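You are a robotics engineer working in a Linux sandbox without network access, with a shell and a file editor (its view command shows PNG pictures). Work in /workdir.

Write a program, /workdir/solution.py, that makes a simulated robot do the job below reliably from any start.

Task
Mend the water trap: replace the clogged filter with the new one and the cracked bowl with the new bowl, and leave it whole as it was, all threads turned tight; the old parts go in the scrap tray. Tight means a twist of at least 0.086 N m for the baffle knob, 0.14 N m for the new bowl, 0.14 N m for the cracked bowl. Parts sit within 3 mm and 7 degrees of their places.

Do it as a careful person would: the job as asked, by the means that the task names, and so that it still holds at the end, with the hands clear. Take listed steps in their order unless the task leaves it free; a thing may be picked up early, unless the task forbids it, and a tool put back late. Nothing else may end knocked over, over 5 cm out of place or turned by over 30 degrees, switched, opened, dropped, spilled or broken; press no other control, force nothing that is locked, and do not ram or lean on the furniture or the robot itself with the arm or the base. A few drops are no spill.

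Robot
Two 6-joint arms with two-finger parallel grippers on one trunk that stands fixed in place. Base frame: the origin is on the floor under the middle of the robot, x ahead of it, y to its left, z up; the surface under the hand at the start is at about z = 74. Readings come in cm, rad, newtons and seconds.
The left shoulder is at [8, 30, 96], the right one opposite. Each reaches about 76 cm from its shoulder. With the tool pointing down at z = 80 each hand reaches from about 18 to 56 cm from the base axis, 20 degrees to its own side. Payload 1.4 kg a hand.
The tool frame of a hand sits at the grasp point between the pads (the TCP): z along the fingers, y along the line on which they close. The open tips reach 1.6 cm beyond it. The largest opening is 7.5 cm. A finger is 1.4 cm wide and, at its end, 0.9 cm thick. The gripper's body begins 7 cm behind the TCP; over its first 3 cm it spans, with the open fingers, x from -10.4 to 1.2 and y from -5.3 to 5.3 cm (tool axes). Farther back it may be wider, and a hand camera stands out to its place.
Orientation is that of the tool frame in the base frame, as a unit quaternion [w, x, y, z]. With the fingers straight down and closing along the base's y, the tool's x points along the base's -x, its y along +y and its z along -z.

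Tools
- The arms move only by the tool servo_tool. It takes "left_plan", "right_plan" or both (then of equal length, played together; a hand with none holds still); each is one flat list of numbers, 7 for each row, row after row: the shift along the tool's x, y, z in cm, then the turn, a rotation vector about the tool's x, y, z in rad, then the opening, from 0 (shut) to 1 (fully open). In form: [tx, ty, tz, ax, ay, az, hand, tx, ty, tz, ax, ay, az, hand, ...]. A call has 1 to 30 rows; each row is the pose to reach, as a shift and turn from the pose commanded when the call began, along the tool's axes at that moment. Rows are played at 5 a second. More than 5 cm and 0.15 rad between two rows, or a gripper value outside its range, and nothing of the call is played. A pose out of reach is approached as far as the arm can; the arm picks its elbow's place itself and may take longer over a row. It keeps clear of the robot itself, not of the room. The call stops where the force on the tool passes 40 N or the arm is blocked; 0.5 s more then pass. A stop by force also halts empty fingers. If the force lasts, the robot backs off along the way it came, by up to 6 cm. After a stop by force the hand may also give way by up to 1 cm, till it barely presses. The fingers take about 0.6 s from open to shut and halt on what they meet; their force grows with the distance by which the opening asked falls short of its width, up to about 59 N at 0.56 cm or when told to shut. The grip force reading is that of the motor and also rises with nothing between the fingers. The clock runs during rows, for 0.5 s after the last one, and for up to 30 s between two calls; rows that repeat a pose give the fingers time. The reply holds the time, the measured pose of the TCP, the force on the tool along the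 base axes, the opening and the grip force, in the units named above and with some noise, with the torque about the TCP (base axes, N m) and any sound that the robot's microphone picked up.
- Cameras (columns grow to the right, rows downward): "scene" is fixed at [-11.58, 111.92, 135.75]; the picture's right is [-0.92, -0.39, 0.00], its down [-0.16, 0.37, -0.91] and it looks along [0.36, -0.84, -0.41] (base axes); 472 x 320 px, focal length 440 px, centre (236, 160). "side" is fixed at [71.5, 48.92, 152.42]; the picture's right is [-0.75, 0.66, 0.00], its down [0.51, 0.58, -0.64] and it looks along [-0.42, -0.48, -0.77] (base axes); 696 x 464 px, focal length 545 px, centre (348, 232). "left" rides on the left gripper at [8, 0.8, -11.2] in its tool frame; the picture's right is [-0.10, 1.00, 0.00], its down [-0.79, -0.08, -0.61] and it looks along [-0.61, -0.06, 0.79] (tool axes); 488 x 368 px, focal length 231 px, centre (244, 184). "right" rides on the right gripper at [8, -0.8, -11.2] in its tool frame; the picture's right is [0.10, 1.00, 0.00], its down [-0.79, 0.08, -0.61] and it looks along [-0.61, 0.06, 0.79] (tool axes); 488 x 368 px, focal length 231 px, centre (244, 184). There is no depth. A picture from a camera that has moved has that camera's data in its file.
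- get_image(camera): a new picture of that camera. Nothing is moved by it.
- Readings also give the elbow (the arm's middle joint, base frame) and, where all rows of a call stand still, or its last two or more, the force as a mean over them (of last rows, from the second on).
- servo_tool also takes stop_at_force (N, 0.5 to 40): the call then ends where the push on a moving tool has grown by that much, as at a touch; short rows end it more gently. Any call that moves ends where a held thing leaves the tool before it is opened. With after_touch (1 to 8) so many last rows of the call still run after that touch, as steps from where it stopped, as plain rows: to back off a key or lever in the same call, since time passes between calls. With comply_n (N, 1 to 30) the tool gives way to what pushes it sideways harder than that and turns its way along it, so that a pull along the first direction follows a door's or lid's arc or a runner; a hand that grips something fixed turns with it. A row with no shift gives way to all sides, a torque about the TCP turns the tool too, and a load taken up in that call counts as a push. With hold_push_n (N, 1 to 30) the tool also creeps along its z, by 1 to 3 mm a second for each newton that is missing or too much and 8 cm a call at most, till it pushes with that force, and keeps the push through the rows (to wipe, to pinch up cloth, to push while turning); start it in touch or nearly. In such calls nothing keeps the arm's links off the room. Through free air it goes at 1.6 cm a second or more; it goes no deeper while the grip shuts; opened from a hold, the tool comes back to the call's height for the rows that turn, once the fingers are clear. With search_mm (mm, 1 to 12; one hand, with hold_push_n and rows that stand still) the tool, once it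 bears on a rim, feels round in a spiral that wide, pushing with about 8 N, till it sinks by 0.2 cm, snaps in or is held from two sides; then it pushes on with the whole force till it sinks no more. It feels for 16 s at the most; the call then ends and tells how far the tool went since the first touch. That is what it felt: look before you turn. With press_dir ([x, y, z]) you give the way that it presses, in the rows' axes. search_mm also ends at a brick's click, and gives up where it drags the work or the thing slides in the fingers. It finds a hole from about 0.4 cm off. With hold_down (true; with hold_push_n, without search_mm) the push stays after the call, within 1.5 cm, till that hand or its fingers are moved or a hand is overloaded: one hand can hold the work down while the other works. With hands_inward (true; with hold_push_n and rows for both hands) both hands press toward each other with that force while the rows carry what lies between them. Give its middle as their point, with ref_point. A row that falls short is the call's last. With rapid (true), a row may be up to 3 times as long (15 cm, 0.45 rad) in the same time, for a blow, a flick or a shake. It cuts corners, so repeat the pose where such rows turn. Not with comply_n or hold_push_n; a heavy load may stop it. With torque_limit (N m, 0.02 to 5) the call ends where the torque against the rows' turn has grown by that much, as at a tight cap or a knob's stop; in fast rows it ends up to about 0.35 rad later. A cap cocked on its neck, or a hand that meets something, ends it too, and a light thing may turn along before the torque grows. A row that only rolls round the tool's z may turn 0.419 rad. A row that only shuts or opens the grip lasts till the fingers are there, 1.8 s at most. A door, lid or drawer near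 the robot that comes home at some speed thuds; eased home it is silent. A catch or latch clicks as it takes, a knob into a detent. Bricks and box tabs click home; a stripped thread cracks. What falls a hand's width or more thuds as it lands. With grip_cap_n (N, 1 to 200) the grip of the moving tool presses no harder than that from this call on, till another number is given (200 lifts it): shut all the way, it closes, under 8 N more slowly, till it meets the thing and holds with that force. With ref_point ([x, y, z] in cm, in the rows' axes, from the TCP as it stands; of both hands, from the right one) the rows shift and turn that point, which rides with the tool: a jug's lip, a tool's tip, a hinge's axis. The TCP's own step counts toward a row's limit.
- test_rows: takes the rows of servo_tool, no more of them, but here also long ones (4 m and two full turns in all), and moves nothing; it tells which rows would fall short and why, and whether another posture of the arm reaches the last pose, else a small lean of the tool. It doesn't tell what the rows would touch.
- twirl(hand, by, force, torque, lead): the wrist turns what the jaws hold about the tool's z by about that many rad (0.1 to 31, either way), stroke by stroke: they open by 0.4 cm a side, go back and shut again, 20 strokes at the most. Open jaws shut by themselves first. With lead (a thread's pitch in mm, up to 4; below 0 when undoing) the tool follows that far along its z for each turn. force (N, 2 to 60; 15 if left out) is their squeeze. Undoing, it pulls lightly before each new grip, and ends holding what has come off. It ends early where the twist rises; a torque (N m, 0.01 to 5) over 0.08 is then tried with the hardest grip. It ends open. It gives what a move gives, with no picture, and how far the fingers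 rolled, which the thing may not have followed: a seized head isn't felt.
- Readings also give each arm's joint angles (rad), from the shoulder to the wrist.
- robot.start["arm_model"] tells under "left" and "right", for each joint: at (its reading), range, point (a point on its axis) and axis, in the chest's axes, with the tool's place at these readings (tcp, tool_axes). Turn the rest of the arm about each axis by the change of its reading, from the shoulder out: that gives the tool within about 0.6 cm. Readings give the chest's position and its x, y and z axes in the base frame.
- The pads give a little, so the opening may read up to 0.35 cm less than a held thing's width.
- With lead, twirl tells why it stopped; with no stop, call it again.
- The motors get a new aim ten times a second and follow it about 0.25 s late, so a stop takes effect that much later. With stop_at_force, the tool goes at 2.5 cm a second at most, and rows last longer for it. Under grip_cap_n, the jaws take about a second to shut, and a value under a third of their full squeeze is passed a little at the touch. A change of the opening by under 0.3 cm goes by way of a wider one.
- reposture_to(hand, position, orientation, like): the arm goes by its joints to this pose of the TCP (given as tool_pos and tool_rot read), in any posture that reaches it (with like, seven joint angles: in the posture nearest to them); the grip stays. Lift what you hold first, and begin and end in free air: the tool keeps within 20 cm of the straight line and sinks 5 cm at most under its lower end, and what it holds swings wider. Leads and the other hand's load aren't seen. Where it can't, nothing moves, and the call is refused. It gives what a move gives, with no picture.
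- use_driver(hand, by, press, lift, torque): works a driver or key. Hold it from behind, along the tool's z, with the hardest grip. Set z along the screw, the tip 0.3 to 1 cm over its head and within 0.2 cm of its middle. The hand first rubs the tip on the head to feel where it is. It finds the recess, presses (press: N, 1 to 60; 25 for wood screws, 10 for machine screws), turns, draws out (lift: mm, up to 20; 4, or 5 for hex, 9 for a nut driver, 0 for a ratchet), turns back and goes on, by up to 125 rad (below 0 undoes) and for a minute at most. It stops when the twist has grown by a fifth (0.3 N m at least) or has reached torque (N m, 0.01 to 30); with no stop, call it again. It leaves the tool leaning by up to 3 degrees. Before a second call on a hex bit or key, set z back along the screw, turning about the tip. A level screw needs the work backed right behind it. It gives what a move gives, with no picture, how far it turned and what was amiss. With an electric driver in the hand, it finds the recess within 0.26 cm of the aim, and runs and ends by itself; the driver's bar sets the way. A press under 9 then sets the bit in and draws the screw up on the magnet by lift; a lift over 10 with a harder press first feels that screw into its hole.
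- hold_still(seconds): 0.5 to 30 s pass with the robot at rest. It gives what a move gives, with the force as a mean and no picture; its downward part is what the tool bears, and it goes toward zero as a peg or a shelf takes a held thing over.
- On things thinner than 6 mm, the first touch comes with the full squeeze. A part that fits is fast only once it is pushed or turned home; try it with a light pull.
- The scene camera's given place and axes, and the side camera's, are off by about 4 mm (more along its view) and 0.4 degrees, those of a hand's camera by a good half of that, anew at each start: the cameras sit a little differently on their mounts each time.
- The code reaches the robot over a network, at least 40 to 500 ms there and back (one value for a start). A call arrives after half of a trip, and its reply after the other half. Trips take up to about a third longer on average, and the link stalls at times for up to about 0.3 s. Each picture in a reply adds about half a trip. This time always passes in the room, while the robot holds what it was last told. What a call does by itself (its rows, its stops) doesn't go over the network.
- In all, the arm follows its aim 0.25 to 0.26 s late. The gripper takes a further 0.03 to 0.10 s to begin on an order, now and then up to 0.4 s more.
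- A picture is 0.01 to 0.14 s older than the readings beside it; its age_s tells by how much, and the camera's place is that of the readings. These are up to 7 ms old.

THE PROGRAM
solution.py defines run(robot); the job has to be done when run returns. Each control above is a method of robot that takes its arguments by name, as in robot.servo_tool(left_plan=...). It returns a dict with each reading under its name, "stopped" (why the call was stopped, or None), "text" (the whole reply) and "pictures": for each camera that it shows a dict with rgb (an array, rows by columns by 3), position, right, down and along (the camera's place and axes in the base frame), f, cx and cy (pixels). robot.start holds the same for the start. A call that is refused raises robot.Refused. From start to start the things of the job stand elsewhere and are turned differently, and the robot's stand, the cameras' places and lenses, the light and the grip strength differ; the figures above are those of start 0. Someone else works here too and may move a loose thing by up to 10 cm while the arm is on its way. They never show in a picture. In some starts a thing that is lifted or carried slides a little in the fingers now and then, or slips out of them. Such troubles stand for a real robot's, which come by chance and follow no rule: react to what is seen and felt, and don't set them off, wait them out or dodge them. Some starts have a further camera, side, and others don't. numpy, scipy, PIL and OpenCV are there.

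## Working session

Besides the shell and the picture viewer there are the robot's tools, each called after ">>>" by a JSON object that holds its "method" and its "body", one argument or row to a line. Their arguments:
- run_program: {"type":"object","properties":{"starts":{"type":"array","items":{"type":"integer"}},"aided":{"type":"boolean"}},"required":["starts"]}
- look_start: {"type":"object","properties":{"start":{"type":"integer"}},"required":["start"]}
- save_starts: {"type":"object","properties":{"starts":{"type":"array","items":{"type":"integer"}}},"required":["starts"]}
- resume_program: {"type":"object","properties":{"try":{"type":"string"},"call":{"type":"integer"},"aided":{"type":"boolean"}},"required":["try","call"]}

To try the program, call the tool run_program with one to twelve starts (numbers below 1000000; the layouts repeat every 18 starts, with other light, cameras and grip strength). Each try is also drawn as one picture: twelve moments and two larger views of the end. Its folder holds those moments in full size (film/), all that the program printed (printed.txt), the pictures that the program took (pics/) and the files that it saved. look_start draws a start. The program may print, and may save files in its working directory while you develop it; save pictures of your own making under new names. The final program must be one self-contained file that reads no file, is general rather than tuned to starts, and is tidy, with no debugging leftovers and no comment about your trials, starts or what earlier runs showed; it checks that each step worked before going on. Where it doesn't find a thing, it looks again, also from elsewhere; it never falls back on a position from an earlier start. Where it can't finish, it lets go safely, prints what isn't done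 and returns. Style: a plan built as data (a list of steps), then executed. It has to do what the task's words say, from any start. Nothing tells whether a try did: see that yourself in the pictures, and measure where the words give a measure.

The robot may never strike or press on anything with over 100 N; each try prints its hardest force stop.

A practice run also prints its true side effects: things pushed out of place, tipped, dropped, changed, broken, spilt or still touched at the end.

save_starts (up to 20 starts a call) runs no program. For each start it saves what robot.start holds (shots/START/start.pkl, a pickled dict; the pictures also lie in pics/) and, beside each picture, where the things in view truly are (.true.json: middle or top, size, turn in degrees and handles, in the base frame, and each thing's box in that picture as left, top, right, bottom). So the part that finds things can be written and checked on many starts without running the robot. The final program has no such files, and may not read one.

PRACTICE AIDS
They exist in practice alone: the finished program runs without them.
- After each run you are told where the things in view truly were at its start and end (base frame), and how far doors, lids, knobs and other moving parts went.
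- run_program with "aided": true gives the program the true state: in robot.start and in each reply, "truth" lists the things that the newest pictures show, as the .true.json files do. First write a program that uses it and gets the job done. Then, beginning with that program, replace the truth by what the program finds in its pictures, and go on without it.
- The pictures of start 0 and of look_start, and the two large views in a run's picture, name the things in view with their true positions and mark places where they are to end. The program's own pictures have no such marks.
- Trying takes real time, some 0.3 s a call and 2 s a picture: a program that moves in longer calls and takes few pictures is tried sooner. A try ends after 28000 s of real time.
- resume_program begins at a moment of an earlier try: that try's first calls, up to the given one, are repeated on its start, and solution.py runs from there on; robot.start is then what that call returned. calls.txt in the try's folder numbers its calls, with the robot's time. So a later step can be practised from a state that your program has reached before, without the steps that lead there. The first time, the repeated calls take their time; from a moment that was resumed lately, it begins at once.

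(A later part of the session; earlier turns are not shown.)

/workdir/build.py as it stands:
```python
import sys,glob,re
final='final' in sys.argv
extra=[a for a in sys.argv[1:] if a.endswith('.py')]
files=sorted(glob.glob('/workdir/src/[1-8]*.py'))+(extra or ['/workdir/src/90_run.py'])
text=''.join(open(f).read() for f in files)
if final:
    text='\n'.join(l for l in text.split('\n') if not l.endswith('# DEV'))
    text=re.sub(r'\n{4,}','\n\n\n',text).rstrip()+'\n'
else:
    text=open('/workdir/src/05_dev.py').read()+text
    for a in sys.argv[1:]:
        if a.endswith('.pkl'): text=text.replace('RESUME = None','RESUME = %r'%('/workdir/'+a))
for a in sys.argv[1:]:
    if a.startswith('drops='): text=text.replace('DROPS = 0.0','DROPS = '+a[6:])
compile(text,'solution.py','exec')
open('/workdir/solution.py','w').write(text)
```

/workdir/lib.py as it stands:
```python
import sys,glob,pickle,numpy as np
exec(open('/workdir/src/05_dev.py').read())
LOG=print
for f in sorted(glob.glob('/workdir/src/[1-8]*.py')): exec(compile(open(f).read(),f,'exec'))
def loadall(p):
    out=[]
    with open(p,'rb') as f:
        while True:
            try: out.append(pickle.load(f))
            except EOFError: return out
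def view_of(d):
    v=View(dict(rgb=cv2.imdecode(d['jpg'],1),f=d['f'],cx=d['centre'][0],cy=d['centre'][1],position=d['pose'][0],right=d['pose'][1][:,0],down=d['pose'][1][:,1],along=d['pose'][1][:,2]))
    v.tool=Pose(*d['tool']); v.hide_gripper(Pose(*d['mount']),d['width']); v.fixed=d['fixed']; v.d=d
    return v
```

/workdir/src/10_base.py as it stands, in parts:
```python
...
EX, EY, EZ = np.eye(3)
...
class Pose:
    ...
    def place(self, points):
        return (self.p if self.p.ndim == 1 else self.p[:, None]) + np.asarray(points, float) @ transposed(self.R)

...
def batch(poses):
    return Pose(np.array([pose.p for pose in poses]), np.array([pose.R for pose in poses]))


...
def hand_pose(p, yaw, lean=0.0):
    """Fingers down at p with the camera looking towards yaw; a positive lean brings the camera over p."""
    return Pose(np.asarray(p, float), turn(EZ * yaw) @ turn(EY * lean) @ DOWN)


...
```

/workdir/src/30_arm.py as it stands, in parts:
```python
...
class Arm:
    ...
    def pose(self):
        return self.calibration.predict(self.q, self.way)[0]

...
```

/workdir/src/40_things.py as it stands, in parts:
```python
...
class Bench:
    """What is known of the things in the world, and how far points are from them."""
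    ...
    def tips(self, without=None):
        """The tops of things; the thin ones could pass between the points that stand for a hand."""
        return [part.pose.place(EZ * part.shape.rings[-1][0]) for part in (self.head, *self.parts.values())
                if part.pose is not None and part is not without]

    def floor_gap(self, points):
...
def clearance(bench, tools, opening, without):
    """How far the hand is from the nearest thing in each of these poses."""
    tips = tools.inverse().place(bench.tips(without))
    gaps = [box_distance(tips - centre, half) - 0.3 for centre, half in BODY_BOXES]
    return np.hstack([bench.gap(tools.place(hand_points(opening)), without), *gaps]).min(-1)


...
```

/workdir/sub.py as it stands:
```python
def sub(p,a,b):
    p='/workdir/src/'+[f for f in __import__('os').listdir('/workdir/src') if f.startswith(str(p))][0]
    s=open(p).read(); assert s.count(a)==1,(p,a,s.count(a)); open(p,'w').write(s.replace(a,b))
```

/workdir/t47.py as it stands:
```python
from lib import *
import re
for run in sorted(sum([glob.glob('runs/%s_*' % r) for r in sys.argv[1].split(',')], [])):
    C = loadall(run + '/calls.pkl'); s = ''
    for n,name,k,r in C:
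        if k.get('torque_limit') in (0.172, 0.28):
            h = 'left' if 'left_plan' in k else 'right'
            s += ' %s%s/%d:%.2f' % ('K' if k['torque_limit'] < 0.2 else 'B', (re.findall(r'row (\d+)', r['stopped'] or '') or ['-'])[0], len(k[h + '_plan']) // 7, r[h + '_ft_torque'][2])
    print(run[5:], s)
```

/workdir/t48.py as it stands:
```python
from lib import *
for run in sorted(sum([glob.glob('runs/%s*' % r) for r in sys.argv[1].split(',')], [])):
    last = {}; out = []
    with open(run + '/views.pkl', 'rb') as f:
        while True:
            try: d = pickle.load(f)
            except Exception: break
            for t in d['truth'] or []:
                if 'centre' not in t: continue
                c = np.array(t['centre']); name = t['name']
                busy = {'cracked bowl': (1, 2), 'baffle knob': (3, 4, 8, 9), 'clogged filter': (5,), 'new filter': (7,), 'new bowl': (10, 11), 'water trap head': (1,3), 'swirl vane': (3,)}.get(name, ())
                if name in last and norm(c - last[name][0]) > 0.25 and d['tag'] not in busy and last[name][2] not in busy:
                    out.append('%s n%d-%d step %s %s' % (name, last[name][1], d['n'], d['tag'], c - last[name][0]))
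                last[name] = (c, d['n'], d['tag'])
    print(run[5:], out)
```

>>> {"method": "run_program", "body": {
  "starts": [300,301,302,303,304,305,306],
  "aided": false
}}

```text
start 300: the program ran to its end; ended at 43 s after 28 calls; force stops 0; side effects: none; picture: runs/043_start300/film.png
truly, at the start (base frame, cm): new filter middle [45.7, 6.8, 76.2], turned 124.0 degrees; new bowl middle [35.7, 12.7, 78.6], turned 142.0 degrees; cracked bowl middle [35.5, -3.5, 81.6], turned -90.0 degrees; scrap tray top [36.0, -18.0, 75.4], turned -90.0 degrees; scrap tray middle [36.0, -18.0, 76.2], turned -90.0 degrees; water trap head middle [35.1, -3.5, 78.7], turned -90.0 degrees; repair board middle [40.5, -5.0, 75.0], turned -90.0 degrees; trap leaflet middle [70.0, -5.2, 87.3], turned -95.0 degrees
truly, at the end (base frame, cm): new filter middle [45.7, 6.8, 76.2], turned 124.0 degrees; new bowl middle [35.7, 12.7, 78.6], turned 142.0 degrees; cracked bowl middle [35.5, -3.5, 81.6], turned -90.0 degrees; scrap tray top [36.0, -18.0, 75.4], turned -90.0 degrees; scrap tray middle [36.0, -18.0, 76.2], turned -90.0 degrees; water trap head middle [35.1, -3.5, 78.7], turned -90.0 degrees; repair board middle [40.5, -5.0, 75.0], turned -90.0 degrees; trap leaflet middle [70.0, -5.2, 87.3], turned -95.0 degrees
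Trouble while trying to find the trap, the tray and the new parts: matmul: Input operand 1 has a mismatch in its core dimension 0, with gufunc signature (n?,k),(k,m?)->(n?,m?) (size 3 is different from 0)
Trouble while trying to find the trap, the tray and the new parts: matmul: Input operand 1 has a mismatch in its core dimension 0, with gufunc signature (n?,k),(k,m?)->(n?,m?) (size 3 is different from 0)
Trouble while trying to find the trap, the tray and the new parts: matmul: Input operand 1 has a mismatch in its core dimension 0, with gufunc signature (n?,k),(k,m?)->(n?,m?) (size 3 is different from 0)
Trouble while trying to find the trap, the tray and the new parts: matmul: Input operand 1 has a mismatch in its core dimension 0, with gufunc signature (n?,k),(k,m?)->(n?,m?) (size 3 is different from 0)
Trouble while trying to find the trap, the tray and the new parts: matmul: Input operand 1 has a mismatch in its core dimension 0, with gufunc signature (n?,k),(k,m?)->(n?,m?) (size 3 is different from 0)
Trouble while trying to find the trap, the tray and the new parts: matmul: Input operand 1 has a mismatch in its core dimension 0, with gufunc signature (n?,k),(k,m?)->(n?,m?) (size 3 is different from 0)
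Trouble while trying to find the trap, the tray and the new parts: matmul: Input operand 1 has a mismatch in its core dimension 0, with gufunc signature (n?,k),(k,m?)->(n?,m?) (size 3 is different from 0)
Trouble while trying to take the hands clear: matmul: Input operand 1 has a mismatch in its core dimension 0, with gufunc signature (n?,k),(k,m?)->(n?,m?) (size 3 is different from 0)
Trouble while trying to take the hands clear: matmul: Input operand 1 has a mismatch in its core dimension 0, with gufunc signature (n?,k),(k,m?)->(n?,m?) (size 3 is different from 0)
Trouble while trying to take the hands clear: matmul: Input operand 1 has a mismatch in its core dimension 0, with gufunc signature (n?,k),(k,m?)->(n?,m?) (size 3 is different from 0)
Not done: find the trap, the tray and the new parts; unscrew the cracked bowl; put the cracked bowl in the scrap tray; unscrew the baffle knob; set the baffle knob aside; put the clogged filter in the scrap tray; measure the bare stud; put the new filter on the stud; put the baffle knob on the stud; screw the baffle knob tight; put the new bowl on the trap; screw the new bowl tight; check that the old parts are in the tray; take the hands clear

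start 301: the program ran to its end; ended at 40 s after 28 calls; force stops 0; side effects: none; picture: runs/043_start301/film.png
truly, at the start (base frame, cm): new filter middle [28.2, 8.3, 76.2], turned 106.0 degrees; new bowl middle [26.9, 29.5, 77.6], turned -112.0 degrees; cracked bowl middle [35.5, 6.5, 81.6], turned -90.0 degrees; scrap tray top [36.0, -8.0, 75.4], turned -90.0 degrees; scrap tray middle [36.0, -8.0, 76.2], turned -90.0 degrees; water trap head middle [35.0, 6.5, 78.7], turned -90.0 degrees; repair board middle [40.5, 5.0, 75.0], turned -90.0 degrees; trap leaflet middle [70.1, 4.6, 87.3], turned -87.0 degrees
truly, at the end (base frame, cm): new filter middle [28.2, 8.3, 76.2], turned 106.0 degrees; new bowl middle [26.9, 29.5, 77.6], turned -112.0 degrees; cracked bowl middle [35.5, 6.5, 81.6], turned -90.0 degrees; scrap tray top [36.0, -8.0, 75.4], turned -90.0 degrees; scrap tray middle [36.0, -8.0, 76.2], turned -90.0 degrees; water trap head middle [35.0, 6.5, 78.7], turned -90.0 degrees; repair board middle [40.5, 5.0, 75.0], turned -90.0 degrees; trap leaflet middle [70.1, 4.6, 87.3], turned -87.0 degrees
Trouble while trying to find the trap, the tray and the new parts: matmul: Input operand 1 has a mismatch in its core dimension 0, with gufunc signature (n?,k),(k,m?)->(n?,m?) (size 3 is different from 0)
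Trouble while trying to find the trap, the tray and the new parts: matmul: Input operand 1 has a mismatch in its core dimension 0, with gufunc signature (n?,k),(k,m?)->(n?,m?) (size 3 is different from 0)
Trouble while trying to find the trap, the tray and the new parts: matmul: Input operand 1 has a mismatch in its core dimension 0, with gufunc signature (n?,k),(k,m?)->(n?,m?) (size 3 is different from 0)
Trouble while trying to find the trap, the tray and the new parts: matmul: Input operand 1 has a mismatch in its core dimension 0, with gufunc signature (n?,k),(k,m?)->(n?,m?) (size 3 is different from 0)
Trouble while trying to find the trap, the tray and the new parts: matmul: Input operand 1 has a mismatch in its core dimension 0, with gufunc signature (n?,k),(k,m?)->(n?,m?) (size 3 is different from 0)
Trouble while trying to find the trap, the tray and the new parts: matmul: Input operand 1 has a mismatch in its core dimension 0, with gufunc signature (n?,k),(k,m?)->(n?,m?) (size 3 is different from 0)
Trouble while trying to find the trap, the tray and the new parts: matmul: Input operand 1 has a mismatch in its core dimension 0, with gufunc signature (n?,k),(k,m?)->(n?,m?) (size 3 is different from 0)
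Trouble while trying to take the hands clear: matmul: Input operand 1 has a mismatch in its core dimension 0, with gufunc signature (n?,k),(k,m?)->(n?,m?) (size 3 is different from 0)
Trouble while trying to take the hands clear: matmul: Input operand 1 has a mismatch in its core dimension 0, with gufunc signature (n?,k),(k,m?)->(n?,m?) (size 3 is different from 0)
Trouble while trying to take the hands clear: matmul: Input operand 1 has a mismatch in its core dimension 0, with gufunc signature (n?,k),(k,m?)->(n?,m?) (size 3 is different from 0)
Not done: find the trap, the tray and the new parts; unscrew the cracked bowl; put the cracked bowl in the scrap tray; unscrew the baffle knob; set the baffle knob aside; put the clogged filter in the scrap tray; measure the bare stud; put the new filter on the stud; put the baffle knob on the stud; screw the baffle knob tight; put the new bowl on the trap; screw the new bowl tight; check that the old parts are in the tray; take the hands clear

start 302: the program ran to its end; ended at 37 s after 28 calls; force stops 0; side effects: none; picture: runs/043_start302/film.png
truly, at the start (base frame, cm): new filter middle [21.6, 27.6, 75.2], turned -87.0 degrees; new bowl middle [28.7, 23.0, 78.6], turned 38.0 degrees; cracked bowl middle [30.5, 6.5, 81.6], turned -90.0 degrees; scrap tray top [31.0, -8.0, 75.4], turned -90.0 degrees; scrap tray middle [31.0, -8.0, 76.2], turned -90.0 degrees; water trap head middle [30.0, 6.5, 78.7], turned -90.0 degrees; repair board middle [35.5, 5.0, 75.0], turned -90.0 degrees; trap leaflet middle [66.8, 4.8, 87.3], turned -86.0 degrees
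truly, at the end (base frame, cm): new filter middle [21.6, 27.6, 75.2], turned -87.0 degrees; new bowl middle [28.7, 23.0, 78.6], turned 38.0 degrees; cracked bowl middle [30.5, 6.5, 81.6], turned -90.0 degrees; scrap tray top [31.0, -8.0, 75.4], turned -90.0 degrees; scrap tray middle [31.0, -8.0, 76.2], turned -90.0 degrees; water trap head middle [30.0, 6.5, 78.7], turned -90.0 degrees; repair board middle [35.5, 5.0, 75.0], turned -90.0 degrees; trap leaflet middle [66.8, 4.8, 87.3], turned -86.0 degrees
Trouble while trying to find the trap, the tray and the new parts: matmul: Input operand 1 has a mismatch in its core dimension 0, with gufunc signature (n?,k),(k,m?)->(n?,m?) (size 3 is different from 0)
Trouble while trying to find the trap, the tray and the new parts: matmul: Input operand 1 has a mismatch in its core dimension 0, with gufunc signature (n?,k),(k,m?)->(n?,m?) (size 3 is different from 0)
Trouble while trying to find the trap, the tray and the new parts: matmul: Input operand 1 has a mismatch in its core dimension 0, with gufunc signature (n?,k),(k,m?)->(n?,m?) (size 3 is different from 0)
Trouble while trying to find the trap, the tray and the new parts: matmul: Input operand 1 has a mismatch in its core dimension 0, with gufunc signature (n?,k),(k,m?)->(n?,m?) (size 3 is different from 0)
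Trouble while trying to find the trap, the tray and the new parts: matmul: Input operand 1 has a mismatch in its core dimension 0, with gufunc signature (n?,k),(k,m?)->(n?,m?) (size 3 is different from 0)
Trouble while trying to find the trap, the tray and the new parts: matmul: Input operand 1 has a mismatch in its core dimension 0, with gufunc signature (n?,k),(k,m?)->(n?,m?) (size 3 is different from 0)
Trouble while trying to find the trap, the tray and the new parts: matmul: Input operand 1 has a mismatch in its core dimension 0, with gufunc signature (n?,k),(k,m?)->(n?,m?) (size 3 is different from 0)
Trouble while trying to take the hands clear: matmul: Input operand 1 has a mismatch in its core dimension 0, with gufunc signature (n?,k),(k,m?)->(n?,m?) (size 3 is different from 0)
Trouble while trying to take the hands clear: matmul: Input operand 1 has a mismatch in its core dimension 0, with gufunc signature (n?,k),(k,m?)->(n?,m?) (size 3 is different from 0)
Trouble while trying to take the hands clear: matmul: Input operand 1 has a mismatch in its core dimension 0, with gufunc signature (n?,k),(k,m?)->(n?,m?) (size 3 is different from 0)
Not done: find the trap, the tray and the new parts; unscrew the cracked bowl; put the cracked bowl in the scrap tray; unscrew the baffle knob; set the baffle knob aside; put the clogged filter in the scrap tray; measure the bare stud; put the new filter on the stud; put the baffle knob on the stud; screw the baffle knob tight; put the new bowl on the trap; screw the new bowl tight; check that the old parts are in the tray; take the hands clear

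start 303: the program ran to its end; ended at 34 s after 28 calls; force stops 0; side effects: none; picture: runs/043_start303/film.png
truly, at the start (base frame, cm): new filter middle [39.9, -7.2, 76.2], turned 138.0 degrees; new bowl middle [34.8, 9.7, 78.6], turned 51.0 degrees; cracked bowl middle [30.5, -8.5, 81.6], turned -90.0 degrees; scrap tray top [31.0, -23.0, 75.4], turned -90.0 degrees; water trap head middle [30.0, -8.5, 78.7], turned -90.0 degrees; scrap tray middle [31.0, -23.0, 76.2], turned -90.0 degrees; repair board middle [35.5, -10.0, 75.0], turned -90.0 degrees
truly, at the end (base frame, cm): new filter middle [39.9, -7.2, 76.2], turned 138.0 degrees; new bowl middle [34.8, 9.7, 78.6], turned 51.0 degrees; cracked bowl middle [30.5, -8.5, 81.6], turned -90.0 degrees; scrap tray top [31.0, -23.0, 75.4], turned -90.0 degrees; water trap head middle [30.0, -8.5, 78.7], turned -90.0 degrees; scrap tray middle [31.0, -23.0, 76.2], turned -90.0 degrees; repair board middle [35.5, -10.0, 75.0], turned -90.0 degrees
Trouble while trying to find the trap, the tray and the new parts: matmul: Input operand 1 has a mismatch in its core dimension 0, with gufunc signature (n?,k),(k,m?)->(n?,m?) (size 3 is different from 0)
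Trouble while trying to find the trap, the tray and the new parts: matmul: Input operand 1 has a mismatch in its core dimension 0, with gufunc signature (n?,k),(k,m?)->(n?,m?) (size 3 is different from 0)
Trouble while trying to find the trap, the tray and the new parts: matmul: Input operand 1 has a mismatch in its core dimension 0, with gufunc signature (n?,k),(k,m?)->(n?,m?) (size 3 is different from 0)
Trouble while trying to find the trap, the tray and the new parts: matmul: Input operand 1 has a mismatch in its core dimension 0, with gufunc signature (n?,k),(k,m?)->(n?,m?) (size 3 is different from 0)
Trouble while trying to find the trap, the tray and the new parts: matmul: Input operand 1 has a mismatch in its core dimension 0, with gufunc signature (n?,k),(k,m?)->(n?,m?) (size 3 is different from 0)
Trouble while trying to find the trap, the tray and the new parts: matmul: Input operand 1 has a mismatch in its core dimension 0, with gufunc signature (n?,k),(k,m?)->(n?,m?) (size 3 is different from 0)
Trouble while trying to find the trap, the tray and the new parts: matmul: Input operand 1 has a mismatch in its core dimension 0, with gufunc signature (n?,k),(k,m?)->(n?,m?) (size 3 is different from 0)
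Trouble while trying to take the hands clear: matmul: Input operand 1 has a mismatch in its core dimension 0, with gufunc signature (n?,k),(k,m?)->(n?,m?) (size 3 is different from 0)
Trouble while trying to take the hands clear: matmul: Input operand 1 has a mismatch in its core dimension 0, with gufunc signature (n?,k),(k,m?)->(n?,m?) (size 3 is different from 0)
Trouble while trying to take the hands clear: matmul: Input operand 1 has a mismatch in its core dimension 0, with gufunc signature (n?,k),(k,m?)->(n?,m?) (size 3 is different from 0)
Not done: find the trap, the tray and the new parts; unscrew the cracked bowl; put the cracked bowl in the scrap tray; unscrew the baffle knob; set the baffle knob aside; put the clogged filter in the scrap tray; measure the bare stud; put the new filter on the stud; put the baffle knob on the stud; screw the baffle knob tight; put the new bowl on the trap; screw the new bowl tight; check that the old parts are in the tray; take the hands clear

start 304: the program ran to its end; ended at 35 s after 28 calls; force stops 0; side effects: none; picture: runs/043_start304/film.png
truly, at the start (base frame, cm): new filter middle [22.9, 14.7, 75.2], turned -39.0 degrees; new bowl middle [26.4, 5.6, 78.6], turned -175.0 degrees; cracked bowl middle [35.5, 6.5, 81.6], turned -90.0 degrees; scrap tray top [36.0, -8.0, 75.4], turned -90.0 degrees; water trap head middle [35.0, 6.5, 78.7], turned -90.0 degrees; scrap tray middle [36.0, -8.0, 76.2], turned -90.0 degrees; repair board middle [40.5, 5.0, 75.0], turned -90.0 degrees; trap leaflet middle [69.5, 5.0, 87.3], turned -90.0 degrees
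truly, at the end (base frame, cm): new filter middle [22.9, 14.7, 75.2], turned -39.0 degrees; new bowl middle [26.4, 5.6, 78.6], turned -175.0 degrees; cracked bowl middle [35.5, 6.5, 81.6], turned -90.0 degrees; scrap tray top [36.0, -8.0, 75.4], turned -90.0 degrees; water trap head middle [35.0, 6.5, 78.7], turned -90.0 degrees; scrap tray middle [36.0, -8.0, 76.2], turned -90.0 degrees; repair board middle [40.5, 5.0, 75.0], turned -90.0 degrees; trap leaflet middle [69.5, 5.0, 87.3], turned -90.0 degrees
Trouble while trying to find the trap, the tray and the new parts: matmul: Input operand 1 has a mismatch in its core dimension 0, with gufunc signature (n?,k),(k,m?)->(n?,m?) (size 3 is different from 0)
Trouble while trying to find the trap, the tray and the new parts: matmul: Input operand 1 has a mismatch in its core dimension 0, with gufunc signature (n?,k),(k,m?)->(n?,m?) (size 3 is different from 0)
Trouble while trying to find the trap, the tray and the new parts: matmul: Input operand 1 has a mismatch in its core dimension 0, with gufunc signature (n?,k),(k,m?)->(n?,m?) (size 3 is different from 0)
Trouble while trying to find the trap, the tray and the new parts: matmul: Input operand 1 has a mismatch in its core dimension 0, with gufunc signature (n?,k),(k,m?)->(n?,m?) (size 3 is different from 0)
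Trouble while trying to find the trap, the tray and the new parts: matmul: Input operand 1 has a mismatch in its core dimension 0, with gufunc signature (n?,k),(k,m?)->(n?,m?) (size 3 is different from 0)
Trouble while trying to find the trap, the tray and the new parts: matmul: Input operand 1 has a mismatch in its core dimension 0, with gufunc signature (n?,k),(k,m?)->(n?,m?) (size 3 is different from 0)
Trouble while trying to find the trap, the tray and the new parts: matmul: Input operand 1 has a mismatch in its core dimension 0, with gufunc signature (n?,k),(k,m?)->(n?,m?) (size 3 is different from 0)
Trouble while trying to take the hands clear: matmul: Input operand 1 has a mismatch in its core dimension 0, with gufunc signature (n?,k),(k,m?)->(n?,m?) (size 3 is different from 0)
Trouble while trying to take the hands clear: matmul: Input operand 1 has a mismatch in its core dimension 0, with gufunc signature (n?,k),(k,m?)->(n?,m?) (size 3 is different from 0)
Trouble while trying to take the hands clear: matmul: Input operand 1 has a mismatch in its core dimension 0, with gufunc signature (n?,k),(k,m?)->(n?,m?) (size 3 is different from 0)
Not done: find the trap, the tray and the new parts; unscrew the cracked bowl; put the cracked bowl in the scrap tray; unscrew the baffle knob; set the baffle knob aside; put the clogged filter in the scrap tray; measure the bare stud; put the new filter on the stud; put the baffle knob on the stud; screw the baffle knob tight; put the new bowl on the trap; screw the new bowl tight; check that the old parts are in the tray; take the hands clear

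start 305: the program ran to its end; ended at 40 s after 28 calls; force stops 0; side effects: none; picture: runs/043_start305/film.png
truly, at the start (base frame, cm): new filter middle [53.2, 1.2, 76.2], turned 135.0 degrees; new bowl middle [39.2, 14.2, 78.6], turned -131.0 degrees; cracked bowl middle [40.5, -3.5, 81.6], turned -90.0 degrees; scrap tray top [41.0, -18.0, 75.4], turned -90.0 degrees; scrap tray middle [41.0, -18.0, 76.2], turned -90.0 degrees; water trap head middle [40.0, -3.5, 78.7], turned -90.0 degrees; repair board middle [45.5, -5.0, 75.0], turned -90.0 degrees
truly, at the end (base frame, cm): new filter middle [53.2, 1.2, 76.2], turned 135.0 degrees; new bowl middle [39.2, 14.2, 78.6], turned -131.0 degrees; cracked bowl middle [40.5, -3.5, 81.6], turned -90.0 degrees; scrap tray top [41.0, -18.0, 75.4], turned -90.0 degrees; scrap tray middle [41.0, -18.0, 76.2], turned -90.0 degrees; water trap head middle [40.0, -3.5, 78.7], turned -90.0 degrees; repair board middle [45.5, -5.0, 75.0], turned -90.0 degrees
Trouble while trying to find the trap, the tray and the new parts: matmul: Input operand 1 has a mismatch in its core dimension 0, with gufunc signature (n?,k),(k,m?)->(n?,m?) (size 3 is different from 0)
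Trouble while trying to find the trap, the tray and the new parts: matmul: Input operand 1 has a mismatch in its core dimension 0, with gufunc signature (n?,k),(k,m?)->(n?,m?) (size 3 is different from 0)
Trouble while trying to find the trap, the tray and the new parts: matmul: Input operand 1 has a mismatch in its core dimension 0, with gufunc signature (n?,k),(k,m?)->(n?,m?) (size 3 is different from 0)
Trouble while trying to find the trap, the tray and the new parts: matmul: Input operand 1 has a mismatch in its core dimension 0, with gufunc signature (n?,k),(k,m?)->(n?,m?) (size 3 is different from 0)
Trouble while trying to find the trap, the tray and the new parts: matmul: Input operand 1 has a mismatch in its core dimension 0, with gufunc signature (n?,k),(k,m?)->(n?,m?) (size 3 is different from 0)
Trouble while trying to find the trap, the tray and the new parts: matmul: Input operand 1 has a mismatch in its core dimension 0, with gufunc signature (n?,k),(k,m?)->(n?,m?) (size 3 is different from 0)
Trouble while trying to find the trap, the tray and the new parts: matmul: Input operand 1 has a mismatch in its core dimension 0, with gufunc signature (n?,k),(k,m?)->(n?,m?) (size 3 is different from 0)
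Trouble while trying to take the hands clear: matmul: Input operand 1 has a mismatch in its core dimension 0, with gufunc signature (n?,k),(k,m?)->(n?,m?) (size 3 is different from 0)
Trouble while trying to take the hands clear: matmul: Input operand 1 has a mismatch in its core dimension 0, with gufunc signature (n?,k),(k,m?)->(n?,m?) (size 3 is different from 0)
Trouble while trying to take the hands clear: matmul: Input operand 1 has a mismatch in its core dimension 0, with gufunc signature (n?,k),(k,m?)->(n?,m?) (size 3 is different from 0)
Not done: find the trap, the tray and the new parts; unscrew the cracked bowl; put the cracked bowl in the scrap tray; unscrew the baffle knob; set the baffle knob aside; put the clogged filter in the scrap tray; measure the bare stud; put the new filter on the stud; put the baffle knob on the stud; screw the baffle knob tight; put the new bowl on the trap; screw the new bowl tight; check that the old parts are in the tray; take the hands clear

start 306: the program ran to its end; ended at 37 s after 28 calls; force stops 0; side effects: none; picture: runs/043_start306/film.png
truly, at the start (base frame, cm): new filter middle [27.9, 35.4, 75.2], turned -115.0 degrees; new bowl middle [24.7, 21.6, 78.6], turned 123.0 degrees; cracked bowl middle [30.5, 11.5, 81.6], turned -90.0 degrees; scrap tray top [31.0, -3.0, 75.4], turned -90.0 degrees; scrap tray middle [31.0, -3.0, 76.2], turned -90.0 degrees; water trap head middle [30.0, 11.5, 78.7], turned -90.0 degrees; repair board middle [35.5, 10.0, 75.0], turned -90.0 degrees; trap leaflet middle [65.9, 9.9, 87.3], turned -91.0 degrees
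truly, at the end (base frame, cm): new filter middle [27.9, 35.4, 75.2], turned -115.0 degrees; new bowl middle [24.7, 21.6, 78.6], turned 123.0 degrees; cracked bowl middle [30.5, 11.5, 81.6], turned -90.0 degrees; scrap tray top [31.0, -3.0, 75.4], turned -90.0 degrees; scrap tray middle [31.0, -3.0, 76.2], turned -90.0 degrees; water trap head middle [30.0, 11.5, 78.7], turned -90.0 degrees; repair board middle [35.5, 10.0, 75.0], turned -90.0 degrees; trap leaflet middle [65.9, 9.9, 87.3], turned -91.0 degrees
Trouble while trying to find the trap, the tray and the new parts: matmul: Input operand 1 has a mismatch in its core dimension 0, with gufunc signature (n?,k),(k,m?)->(n?,m?) (size 3 is different from 0)
Trouble while trying to find the trap, the tray and the new parts: matmul: Input operand 1 has a mismatch in its core dimension 0, with gufunc signature (n?,k),(k,m?)->(n?,m?) (size 3 is different from 0)
Trouble while trying to find the trap, the tray and the new parts: matmul: Input operand 1 has a mismatch in its core dimension 0, with gufunc signature (n?,k),(k,m?)->(n?,m?) (size 3 is different from 0)
Trouble while trying to find the trap, the tray and the new parts: matmul: Input operand 1 has a mismatch in its core dimension 0, with gufunc signature (n?,k),(k,m?)->(n?,m?) (size 3 is different from 0)
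Trouble while trying to find the trap, the tray and the new parts: matmul: Input operand 1 has a mismatch in its core dimension 0, with gufunc signature (n?,k),(k,m?)->(n?,m?) (size 3 is different from 0)
Trouble while trying to find the trap, the tray and the new parts: matmul: Input operand 1 has a mismatch in its core dimension 0, with gufunc signature (n?,k),(k,m?)->(n?,m?) (size 3 is different from 0)
Trouble while trying to find the trap, the tray and the new parts: matmul: Input operand 1 has a mismatch in its core dimension 0, with gufunc signature (n?,k),(k,m?)->(n?,m?) (size 3 is different from 0)
Trouble while trying to take the hands clear: matmul: Input operand 1 has a mismatch in its core dimension 0, with gufunc signature (n?,k),(k,m?)->(n?,m?) (size 3 is different from 0)
Trouble while trying to take the hands clear: matmul: Input operand 1 has a mismatch in its core dimension 0, with gufunc signature (n?,k),(k,m?)->(n?,m?) (size 3 is different from 0)
Trouble while trying to take the hands clear: matmul: Input operand 1 has a mismatch in its core dimension 0, with gufunc signature (n?,k),(k,m?)->(n?,m?) (size 3 is different from 0)
Not done: find the trap, the tray and the new parts; unscrew the cracked bowl; put the cracked bowl in the scrap tray; unscrew the baffle knob; set the baffle knob aside; put the clogged filter in the scrap tray; measure the bare stud; put the new filter on the stud; put the baffle knob on the stud; screw the baffle knob tight; put the new bowl on the trap; screw the new bowl tight; check that the old parts are in the tray; take the hands clear
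```

```bash
cd /workdir && grep -m1 -A22 UNEXPECTED runs/043_start300/log.txt | cut -c1-170
python3 - <<'EOF'
from sub import sub
sub(40, '''        return [part.pose.place(EZ * part.shape.rings[-1][0]) for part in (self.head, *self.parts.values())
                if part.pose is not None and part is not without]
''','''        known = [part for part in (self.head, *self.parts.values()) if part.pose is not None and part is not without]
        return np.reshape([part.pose.place(EZ * part.shape.rings[-1][0]) for part in known], (-1, 3))
''')
EOF
python3 build.py final && cat > t53.py <<'EOF'
import numpy as np, solution as S
b=S.Bench()
print(S.clearance(b,S.batch([S.hand_pose([0,0,20],0.)]),7.5,None))
EOF
python3 t53.py; python3 build.py
```

```text
TROUBLE find the trap, the tray and the new parts matmul: Input operand 1 has a mismatch in its core dimension 0, with gufunc signature (n?,k),(k,m?)->(n?,m?) (size 3 is 
  File "solution.py", line 2430, in attempt
    step.action(fitter, *step.things)
    ~~~~~~~~~~~^^^^^^^^^^^^^^^^^^^^^^
  File "solution.py", line 2203, in look_round
    self.find([thing for thing in things if thing.pose is None])
    ~~~~~~~~~^^^^^^^^^^^^^^^^^^^^^^^^^^^^^^^^^^^^^^^^^^^^^^^^^^^
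  File "solution.py", line 1669, in find
    sights = [sight for arm in arms for sight in self.survey(arm, shift, swivel)]
                                                 ~~~~~~~~~~~^^^^^^^^^^^^^^^^^^^^
  File "solution.py", line 1651, in survey
    self.travel(arm, goal, FULL_OPENING)
    ~~~~~~~~~~~^^^^^^^^^^^^^^^^^^^^^^^^^
  File "solution.py", line 1580, in travel
    self.park(other)
    ~~~~~~~~~^^^^^^^
  File "solution.py", line 1585, in park
    self.swing_over(arm, arm.pointing_down(PARKING, 0.0))
    ~~~~~~~~~~~~~~~^^^^^^^^^^^^^^^^^^^^^^^^^^^^^^^^^^^^^^
  File "solution.py", line 1592, in swing_over
    if clearance(self.bench, batch([arm.pose]), max(arm.width, opening or 0.0), None)[0] < 1.0:
       ~~~~~~~~~^^^^^^^^^^^^^^^^^^^^^^^^^^^^^^^^^^^^^^^^^^^^^^^^^^^^^^^^^^^^^^^^^^^^^
  File "solution.py", line 1214, in clearance
[21.66]
```

>>> {"method": "run_program", "body": {
  "starts": [300,301,302,303,304,305,306],
  "aided": true
}}

```text
start 300: the program ran to its end; ended at 1514 s after 526 calls; force stops 0; side effects: none; picture: runs/044_start300/film.png
truly, at the start (base frame, cm): new filter middle [45.7, 6.8, 76.2], turned 124.0 degrees; new bowl middle [35.7, 12.7, 78.6], turned 142.0 degrees; cracked bowl middle [35.5, -3.5, 81.6], turned -90.0 degrees; scrap tray top [36.0, -18.0, 75.4], turned -90.0 degrees; scrap tray middle [36.0, -18.0, 76.2], turned -90.0 degrees; water trap head middle [35.1, -3.5, 78.7], turned -90.0 degrees; repair board middle [40.5, -5.0, 75.0], turned -90.0 degrees; trap leaflet middle [70.0, -5.2, 87.3], turned -95.0 degrees
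truly, at the end (base frame, cm): swirl vane middle [35.5, -3.5, 78.6], turned -91.0 degrees; new filter middle [35.5, -3.5, 80.4], turned 123.0 degrees; baffle knob middle [35.5, -3.5, 82.3], turned 158.0 degrees; new bowl middle [35.5, -3.5, 81.6], turned 141.0 degrees; clogged filter middle [38.3, -18.0, 76.6], turned -90.0 degrees; cracked bowl middle [32.7, -18.0, 79.0], turned 107.0 degrees; scrap tray top [36.0, -18.0, 75.4], turned -90.0 degrees; scrap tray middle [36.0, -18.0, 76.2], turned -90.0 degrees
The water trap is mended.

start 301: the program ran to its end; ended at 1491 s after 533 calls; force stops 0; side effects: none; picture: runs/044_start301/film.png
truly, at the start (base frame, cm): new filter middle [28.2, 8.3, 76.2], turned 106.0 degrees; new bowl middle [26.9, 29.5, 77.6], turned -112.0 degrees; cracked bowl middle [35.5, 6.5, 81.6], turned -90.0 degrees; scrap tray top [36.0, -8.0, 75.4], turned -90.0 degrees; scrap tray middle [36.0, -8.0, 76.2], turned -90.0 degrees; water trap head middle [35.0, 6.5, 78.7], turned -90.0 degrees; repair board middle [40.5, 5.0, 75.0], turned -90.0 degrees; trap leaflet middle [70.1, 4.6, 87.3], turned -87.0 degrees
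truly, at the end (base frame, cm): new filter middle [35.5, 6.5, 80.4], turned 88.0 degrees; new bowl middle [35.5, 6.5, 81.6], turned -69.0 degrees; clogged filter middle [38.7, -7.8, 76.6], turned 15.0 degrees; cracked bowl middle [31.8, -7.9, 79.0], turned -104.0 degrees; scrap tray top [36.0, -8.0, 75.4], turned -90.0 degrees; scrap tray middle [36.0, -8.0, 76.2], turned -90.0 degrees; water trap head middle [35.0, 6.5, 78.7], turned -91.0 degrees
Trouble while trying to put the new bowl on the trap: the new bowl slid in the fingers and needs a new grip
Trouble while trying to free the hands: the left hand was stopped near [-5.1 12.7  6.1]: stopped in row 9 (left hand): the held thing left the tool; the commanded pose is now the measured one
Trouble while trying to free the hands: the new bowl slipped out of the fingers
The water trap is mended.

start 302: the program ran to its end; ended at 1305 s after 510 calls; force stops 0; side effects: none; picture: runs/044_start302/film.png
truly, at the start (base frame, cm): new filter middle [21.6, 27.6, 75.2], turned -87.0 degrees; new bowl middle [28.7, 23.0, 78.6], turned 38.0 degrees; cracked bowl middle [30.5, 6.5, 81.6], turned -90.0 degrees; scrap tray top [31.0, -8.0, 75.4], turned -90.0 degrees; scrap tray middle [31.0, -8.0, 76.2], turned -90.0 degrees; water trap head middle [30.0, 6.5, 78.7], turned -90.0 degrees; repair board middle [35.5, 5.0, 75.0], turned -90.0 degrees; trap leaflet middle [66.8, 4.8, 87.3], turned -86.0 degrees
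truly, at the end (base frame, cm): new filter middle [30.5, 6.5, 80.4], turned -87.0 degrees; new bowl middle [30.5, 6.5, 81.6], turned 18.0 degrees; clogged filter middle [28.6, -7.9, 76.6], turned -135.0 degrees; cracked bowl middle [35.0, -7.9, 79.0], turned 118.0 degrees; scrap tray top [31.0, -8.0, 75.4], turned -90.0 degrees; scrap tray middle [31.0, -8.0, 76.2], turned -90.0 degrees; water trap head middle [30.1, 6.5, 78.7], turned -91.0 degrees
Trouble while trying to put the new bowl on the trap: the new bowl slid in the fingers and needs a new grip
The water trap is mended.

start 303: the program ran to its end; ended at 1181 s after 469 calls; force stops 0; side effects: none; picture: runs/044_start303/film.png
truly, at the start (base frame, cm): new filter middle [39.9, -7.2, 76.2], turned 138.0 degrees; new bowl middle [34.8, 9.7, 78.6], turned 51.0 degrees; cracked bowl middle [30.5, -8.5, 81.6], turned -90.0 degrees; scrap tray top [31.0, -23.0, 75.4], turned -90.0 degrees; water trap head middle [30.0, -8.5, 78.7], turned -90.0 degrees; scrap tray middle [31.0, -23.0, 76.2], turned -90.0 degrees; repair board middle [35.5, -10.0, 75.0], turned -90.0 degrees
truly, at the end (base frame, cm): swirl vane middle [30.5, -8.5, 78.6], turned -91.0 degrees; new filter middle [30.5, -8.5, 80.4], turned 136.0 degrees; baffle knob middle [30.5, -8.5, 82.3], turned -66.0 degrees; new bowl middle [30.5, -8.5, 81.6], turned 6.0 degrees; clogged filter middle [28.4, -24.6, 76.6], turned 134.0 degrees; cracked bowl middle [34.8, -22.8, 79.0], turned 129.0 degrees; scrap tray top [31.0, -23.0, 75.4], turned -90.0 degrees; scrap tray middle [31.0, -23.0, 76.2], turned -90.0 degrees; water trap head middle [30.0, -8.5, 78.7], turned -91.0 degrees; repair board middle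 [35.5, -10.0, 75.0], turned -90.0 degrees
The water trap is mended.

start 304: the program ran to its end; ended at 1228 s after 471 calls; force stops 0; side effects: none; picture: runs/044_start304/film.png
truly, at the start (base frame, cm): new filter middle [22.9, 14.7, 75.2], turned -39.0 degrees; new bowl middle [26.4, 5.6, 78.6], turned -175.0 degrees; cracked bowl middle [35.5, 6.5, 81.6], turned -90.0 degrees; scrap tray top [36.0, -8.0, 75.4], turned -90.0 degrees; water trap head middle [35.0, 6.5, 78.7], turned -90.0 degrees; scrap tray middle [36.0, -8.0, 76.2], turned -90.0 degrees; repair board middle [40.5, 5.0, 75.0], turned -90.0 degrees; trap leaflet middle [69.5, 5.0, 87.3], turned -90.0 degrees
truly, at the end (base frame, cm): swirl vane middle [35.5, 6.5, 78.6], turned -91.0 degrees; new filter middle [35.5, 6.5, 80.4], turned -40.0 degrees; baffle knob middle [35.5, 6.5, 82.3], turned 34.0 degrees; new bowl middle [35.5, 6.5, 81.6], turned -175.0 degrees; clogged filter middle [38.7, -7.9, 76.6], turned 15.0 degrees; cracked bowl middle [32.1, -7.9, 79.0], turned 97.0 degrees; scrap tray top [36.0, -8.0, 75.4], turned -90.0 degrees; water trap head middle [35.0, 6.5, 78.7], turned -91.0 degrees; scrap tray middle [36.0, -8.0, 76.2], turned -90.0 degrees
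The water trap is mended.

start 305: the program ran to its end; ended at 1485 s after 537 calls; force stops 0; side effects: none; picture: runs/044_start305/film.png
truly, at the start (base frame, cm): new filter middle [53.2, 1.2, 76.2], turned 135.0 degrees; new bowl middle [39.2, 14.2, 78.6], turned -131.0 degrees; cracked bowl middle [40.5, -3.5, 81.6], turned -90.0 degrees; scrap tray top [41.0, -18.0, 75.4], turned -90.0 degrees; scrap tray middle [41.0, -18.0, 76.2], turned -90.0 degrees; water trap head middle [40.0, -3.5, 78.7], turned -90.0 degrees; repair board middle [45.5, -5.0, 75.0], turned -90.0 degrees
truly, at the end (base frame, cm): swirl vane middle [40.5, -3.5, 78.6], turned -94.0 degrees; new filter middle [40.5, -3.5, 80.4], turned 133.0 degrees; baffle knob middle [40.5, -3.5, 82.3], turned -10.0 degrees; new bowl middle [40.5, -3.5, 81.6], turned -86.0 degrees; clogged filter middle [38.9, -16.4, 76.6], turned -18.0 degrees; cracked bowl middle [44.8, -18.0, 79.0], turned 136.0 degrees; scrap tray top [41.0, -18.0, 75.4], turned -90.0 degrees; scrap tray middle [41.0, -18.0, 76.2], turned -90.0 degrees
The water trap is mended.

start 306: the program ran to its end; ended at 1238 s after 472 calls; force stops 0; side effects: none; picture: runs/044_start306/film.png
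truly, at the start (base frame, cm): new filter middle [27.9, 35.4, 75.2], turned -115.0 degrees; new bowl middle [24.7, 21.6, 78.6], turned 123.0 degrees; cracked bowl middle [30.5, 11.5, 81.6], turned -90.0 degrees; scrap tray top [31.0, -3.0, 75.4], turned -90.0 degrees; scrap tray middle [31.0, -3.0, 76.2], turned -90.0 degrees; water trap head middle [30.0, 11.5, 78.7], turned -90.0 degrees; repair board middle [35.5, 10.0, 75.0], turned -90.0 degrees; trap leaflet middle [65.9, 9.9, 87.3], turned -91.0 degrees
truly, at the end (base frame, cm): new filter middle [30.5, 11.5, 80.4], turned -117.0 degrees; baffle knob middle [30.5, 11.5, 82.3], turned -1.0 degrees; new bowl middle [30.5, 11.5, 81.6], turned 107.0 degrees; clogged filter middle [28.3, -4.4, 76.6], turned -135.0 degrees; cracked bowl middle [34.8, -2.9, 79.0], turned -110.0 degrees; scrap tray top [31.0, -3.0, 75.4], turned -90.0 degrees; water trap head middle [30.0, 11.5, 78.7], turned -91.0 degrees; repair board middle [35.5, 10.0, 75.0], turned -90.0 degrees
The water trap is mended.
```

```bash
cd /workdir && grep 'TROUBLE\|SLID\|NOTICED\|^search\|heard\|out of reach\|ASTRAY\|CRAMPED\|UNEXPECTED' runs/044_*/log.txt | cut -c1-230; python3 t47.py 044 | tail -20; python3 t48.py 044 | tail
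```

```text
runs/044_start300/log.txt:search scrap tray [ -4.51 -12.97   1.2 ]
runs/044_start301/log.txt:search new filter [-12.32   3.3    1.2 ]
runs/044_start301/log.txt:SLID? new bowl sunk 0.32 tipped 0.42 (array([-0.19,  0.25, -2.42,  0.04,  0.04, -0.  ]), 'E[0.12 0.09 0.21] t6')
runs/044_start301/log.txt:TROUBLE put the new bowl on the trap the new bowl slid in the fingers and needs a new grip 
runs/044_start301/log.txt:TROUBLE free the hands the left hand was stopped near [-5.1 12.7  6.1]: stopped in row 9 (left hand): the held thing left the tool; the commanded pose is now the measured one 
runs/044_start301/log.txt:TROUBLE free the hands the new bowl slipped out of the fingers 
runs/044_start301/log.txt:search new bowl [-5.38 12.6   6.13]
runs/044_start301/log.txt:search scrap tray [ -4.46 -12.95   1.2 ]
runs/044_start302/log.txt:CRAMPED [ -6.91 -12.9    7.03]
runs/044_start302/log.txt:SLID? new bowl sunk 0.73 tipped 0.73 (array([ 0.01,  0.02, -0.25,  0.01, -0.01, -0.  ]), 'E[0.   0.04 0.03] t0')
runs/044_start302/log.txt:TROUBLE put the new bowl on the trap the new bowl slid in the fingers and needs a new grip 
runs/044_start302/log.txt:search scrap tray [ -4.52 -13.05   1.2 ]
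runs/044_start303/log.txt:CRAMPED [ -7.19 -14.6    7.09]
runs/044_start303/log.txt:search scrap tray [ -4.5  -13.07   1.2 ]
runs/044_start304/log.txt:CRAMPED [ -1.77 -13.15   7.44]
runs/044_start304/log.txt:search scrap tray [ -4.46 -12.96   1.2 ]
runs/044_start305/log.txt:CRAMPED [ -6.92 -11.82   7.3 ]
runs/044_start305/log.txt:search scrap tray [ -4.48 -12.98   1.2 ]
runs/044_start306/log.txt:SLID? clogged filter sunk 0.69 tipped 0.71 (array([ 0.04, -0.01,  0.12, -0.02,  0.01, -0.  ]), 'E[-0.01  0.06  0.16] t0')
runs/044_start306/log.txt:CRAMPED [ -7.18 -14.17   7.02]
runs/044_start306/log.txt:search scrap tray [ -4.47 -13.06   1.2 ]
044_start300  K10/27:-0.02 B14/27:0.08
044_start301  K11/27:0.08 B14/27:0.05
044_start302  K17/27:0.06 B14/27:0.15
044_start303  K-/27:0.24 K4/27:-0.01 B15/27:0.03
044_start304  K23/27:0.03 B13/27:0.11
044_start305  K9/27:0.02 B19/27:0.14
044_start306  K11/27:0.04 B11/27:0.14
044_start300 []
044_start301 []
044_start302 []
044_start303 []
044_start304 []
044_start305 []
044_start306 []
```

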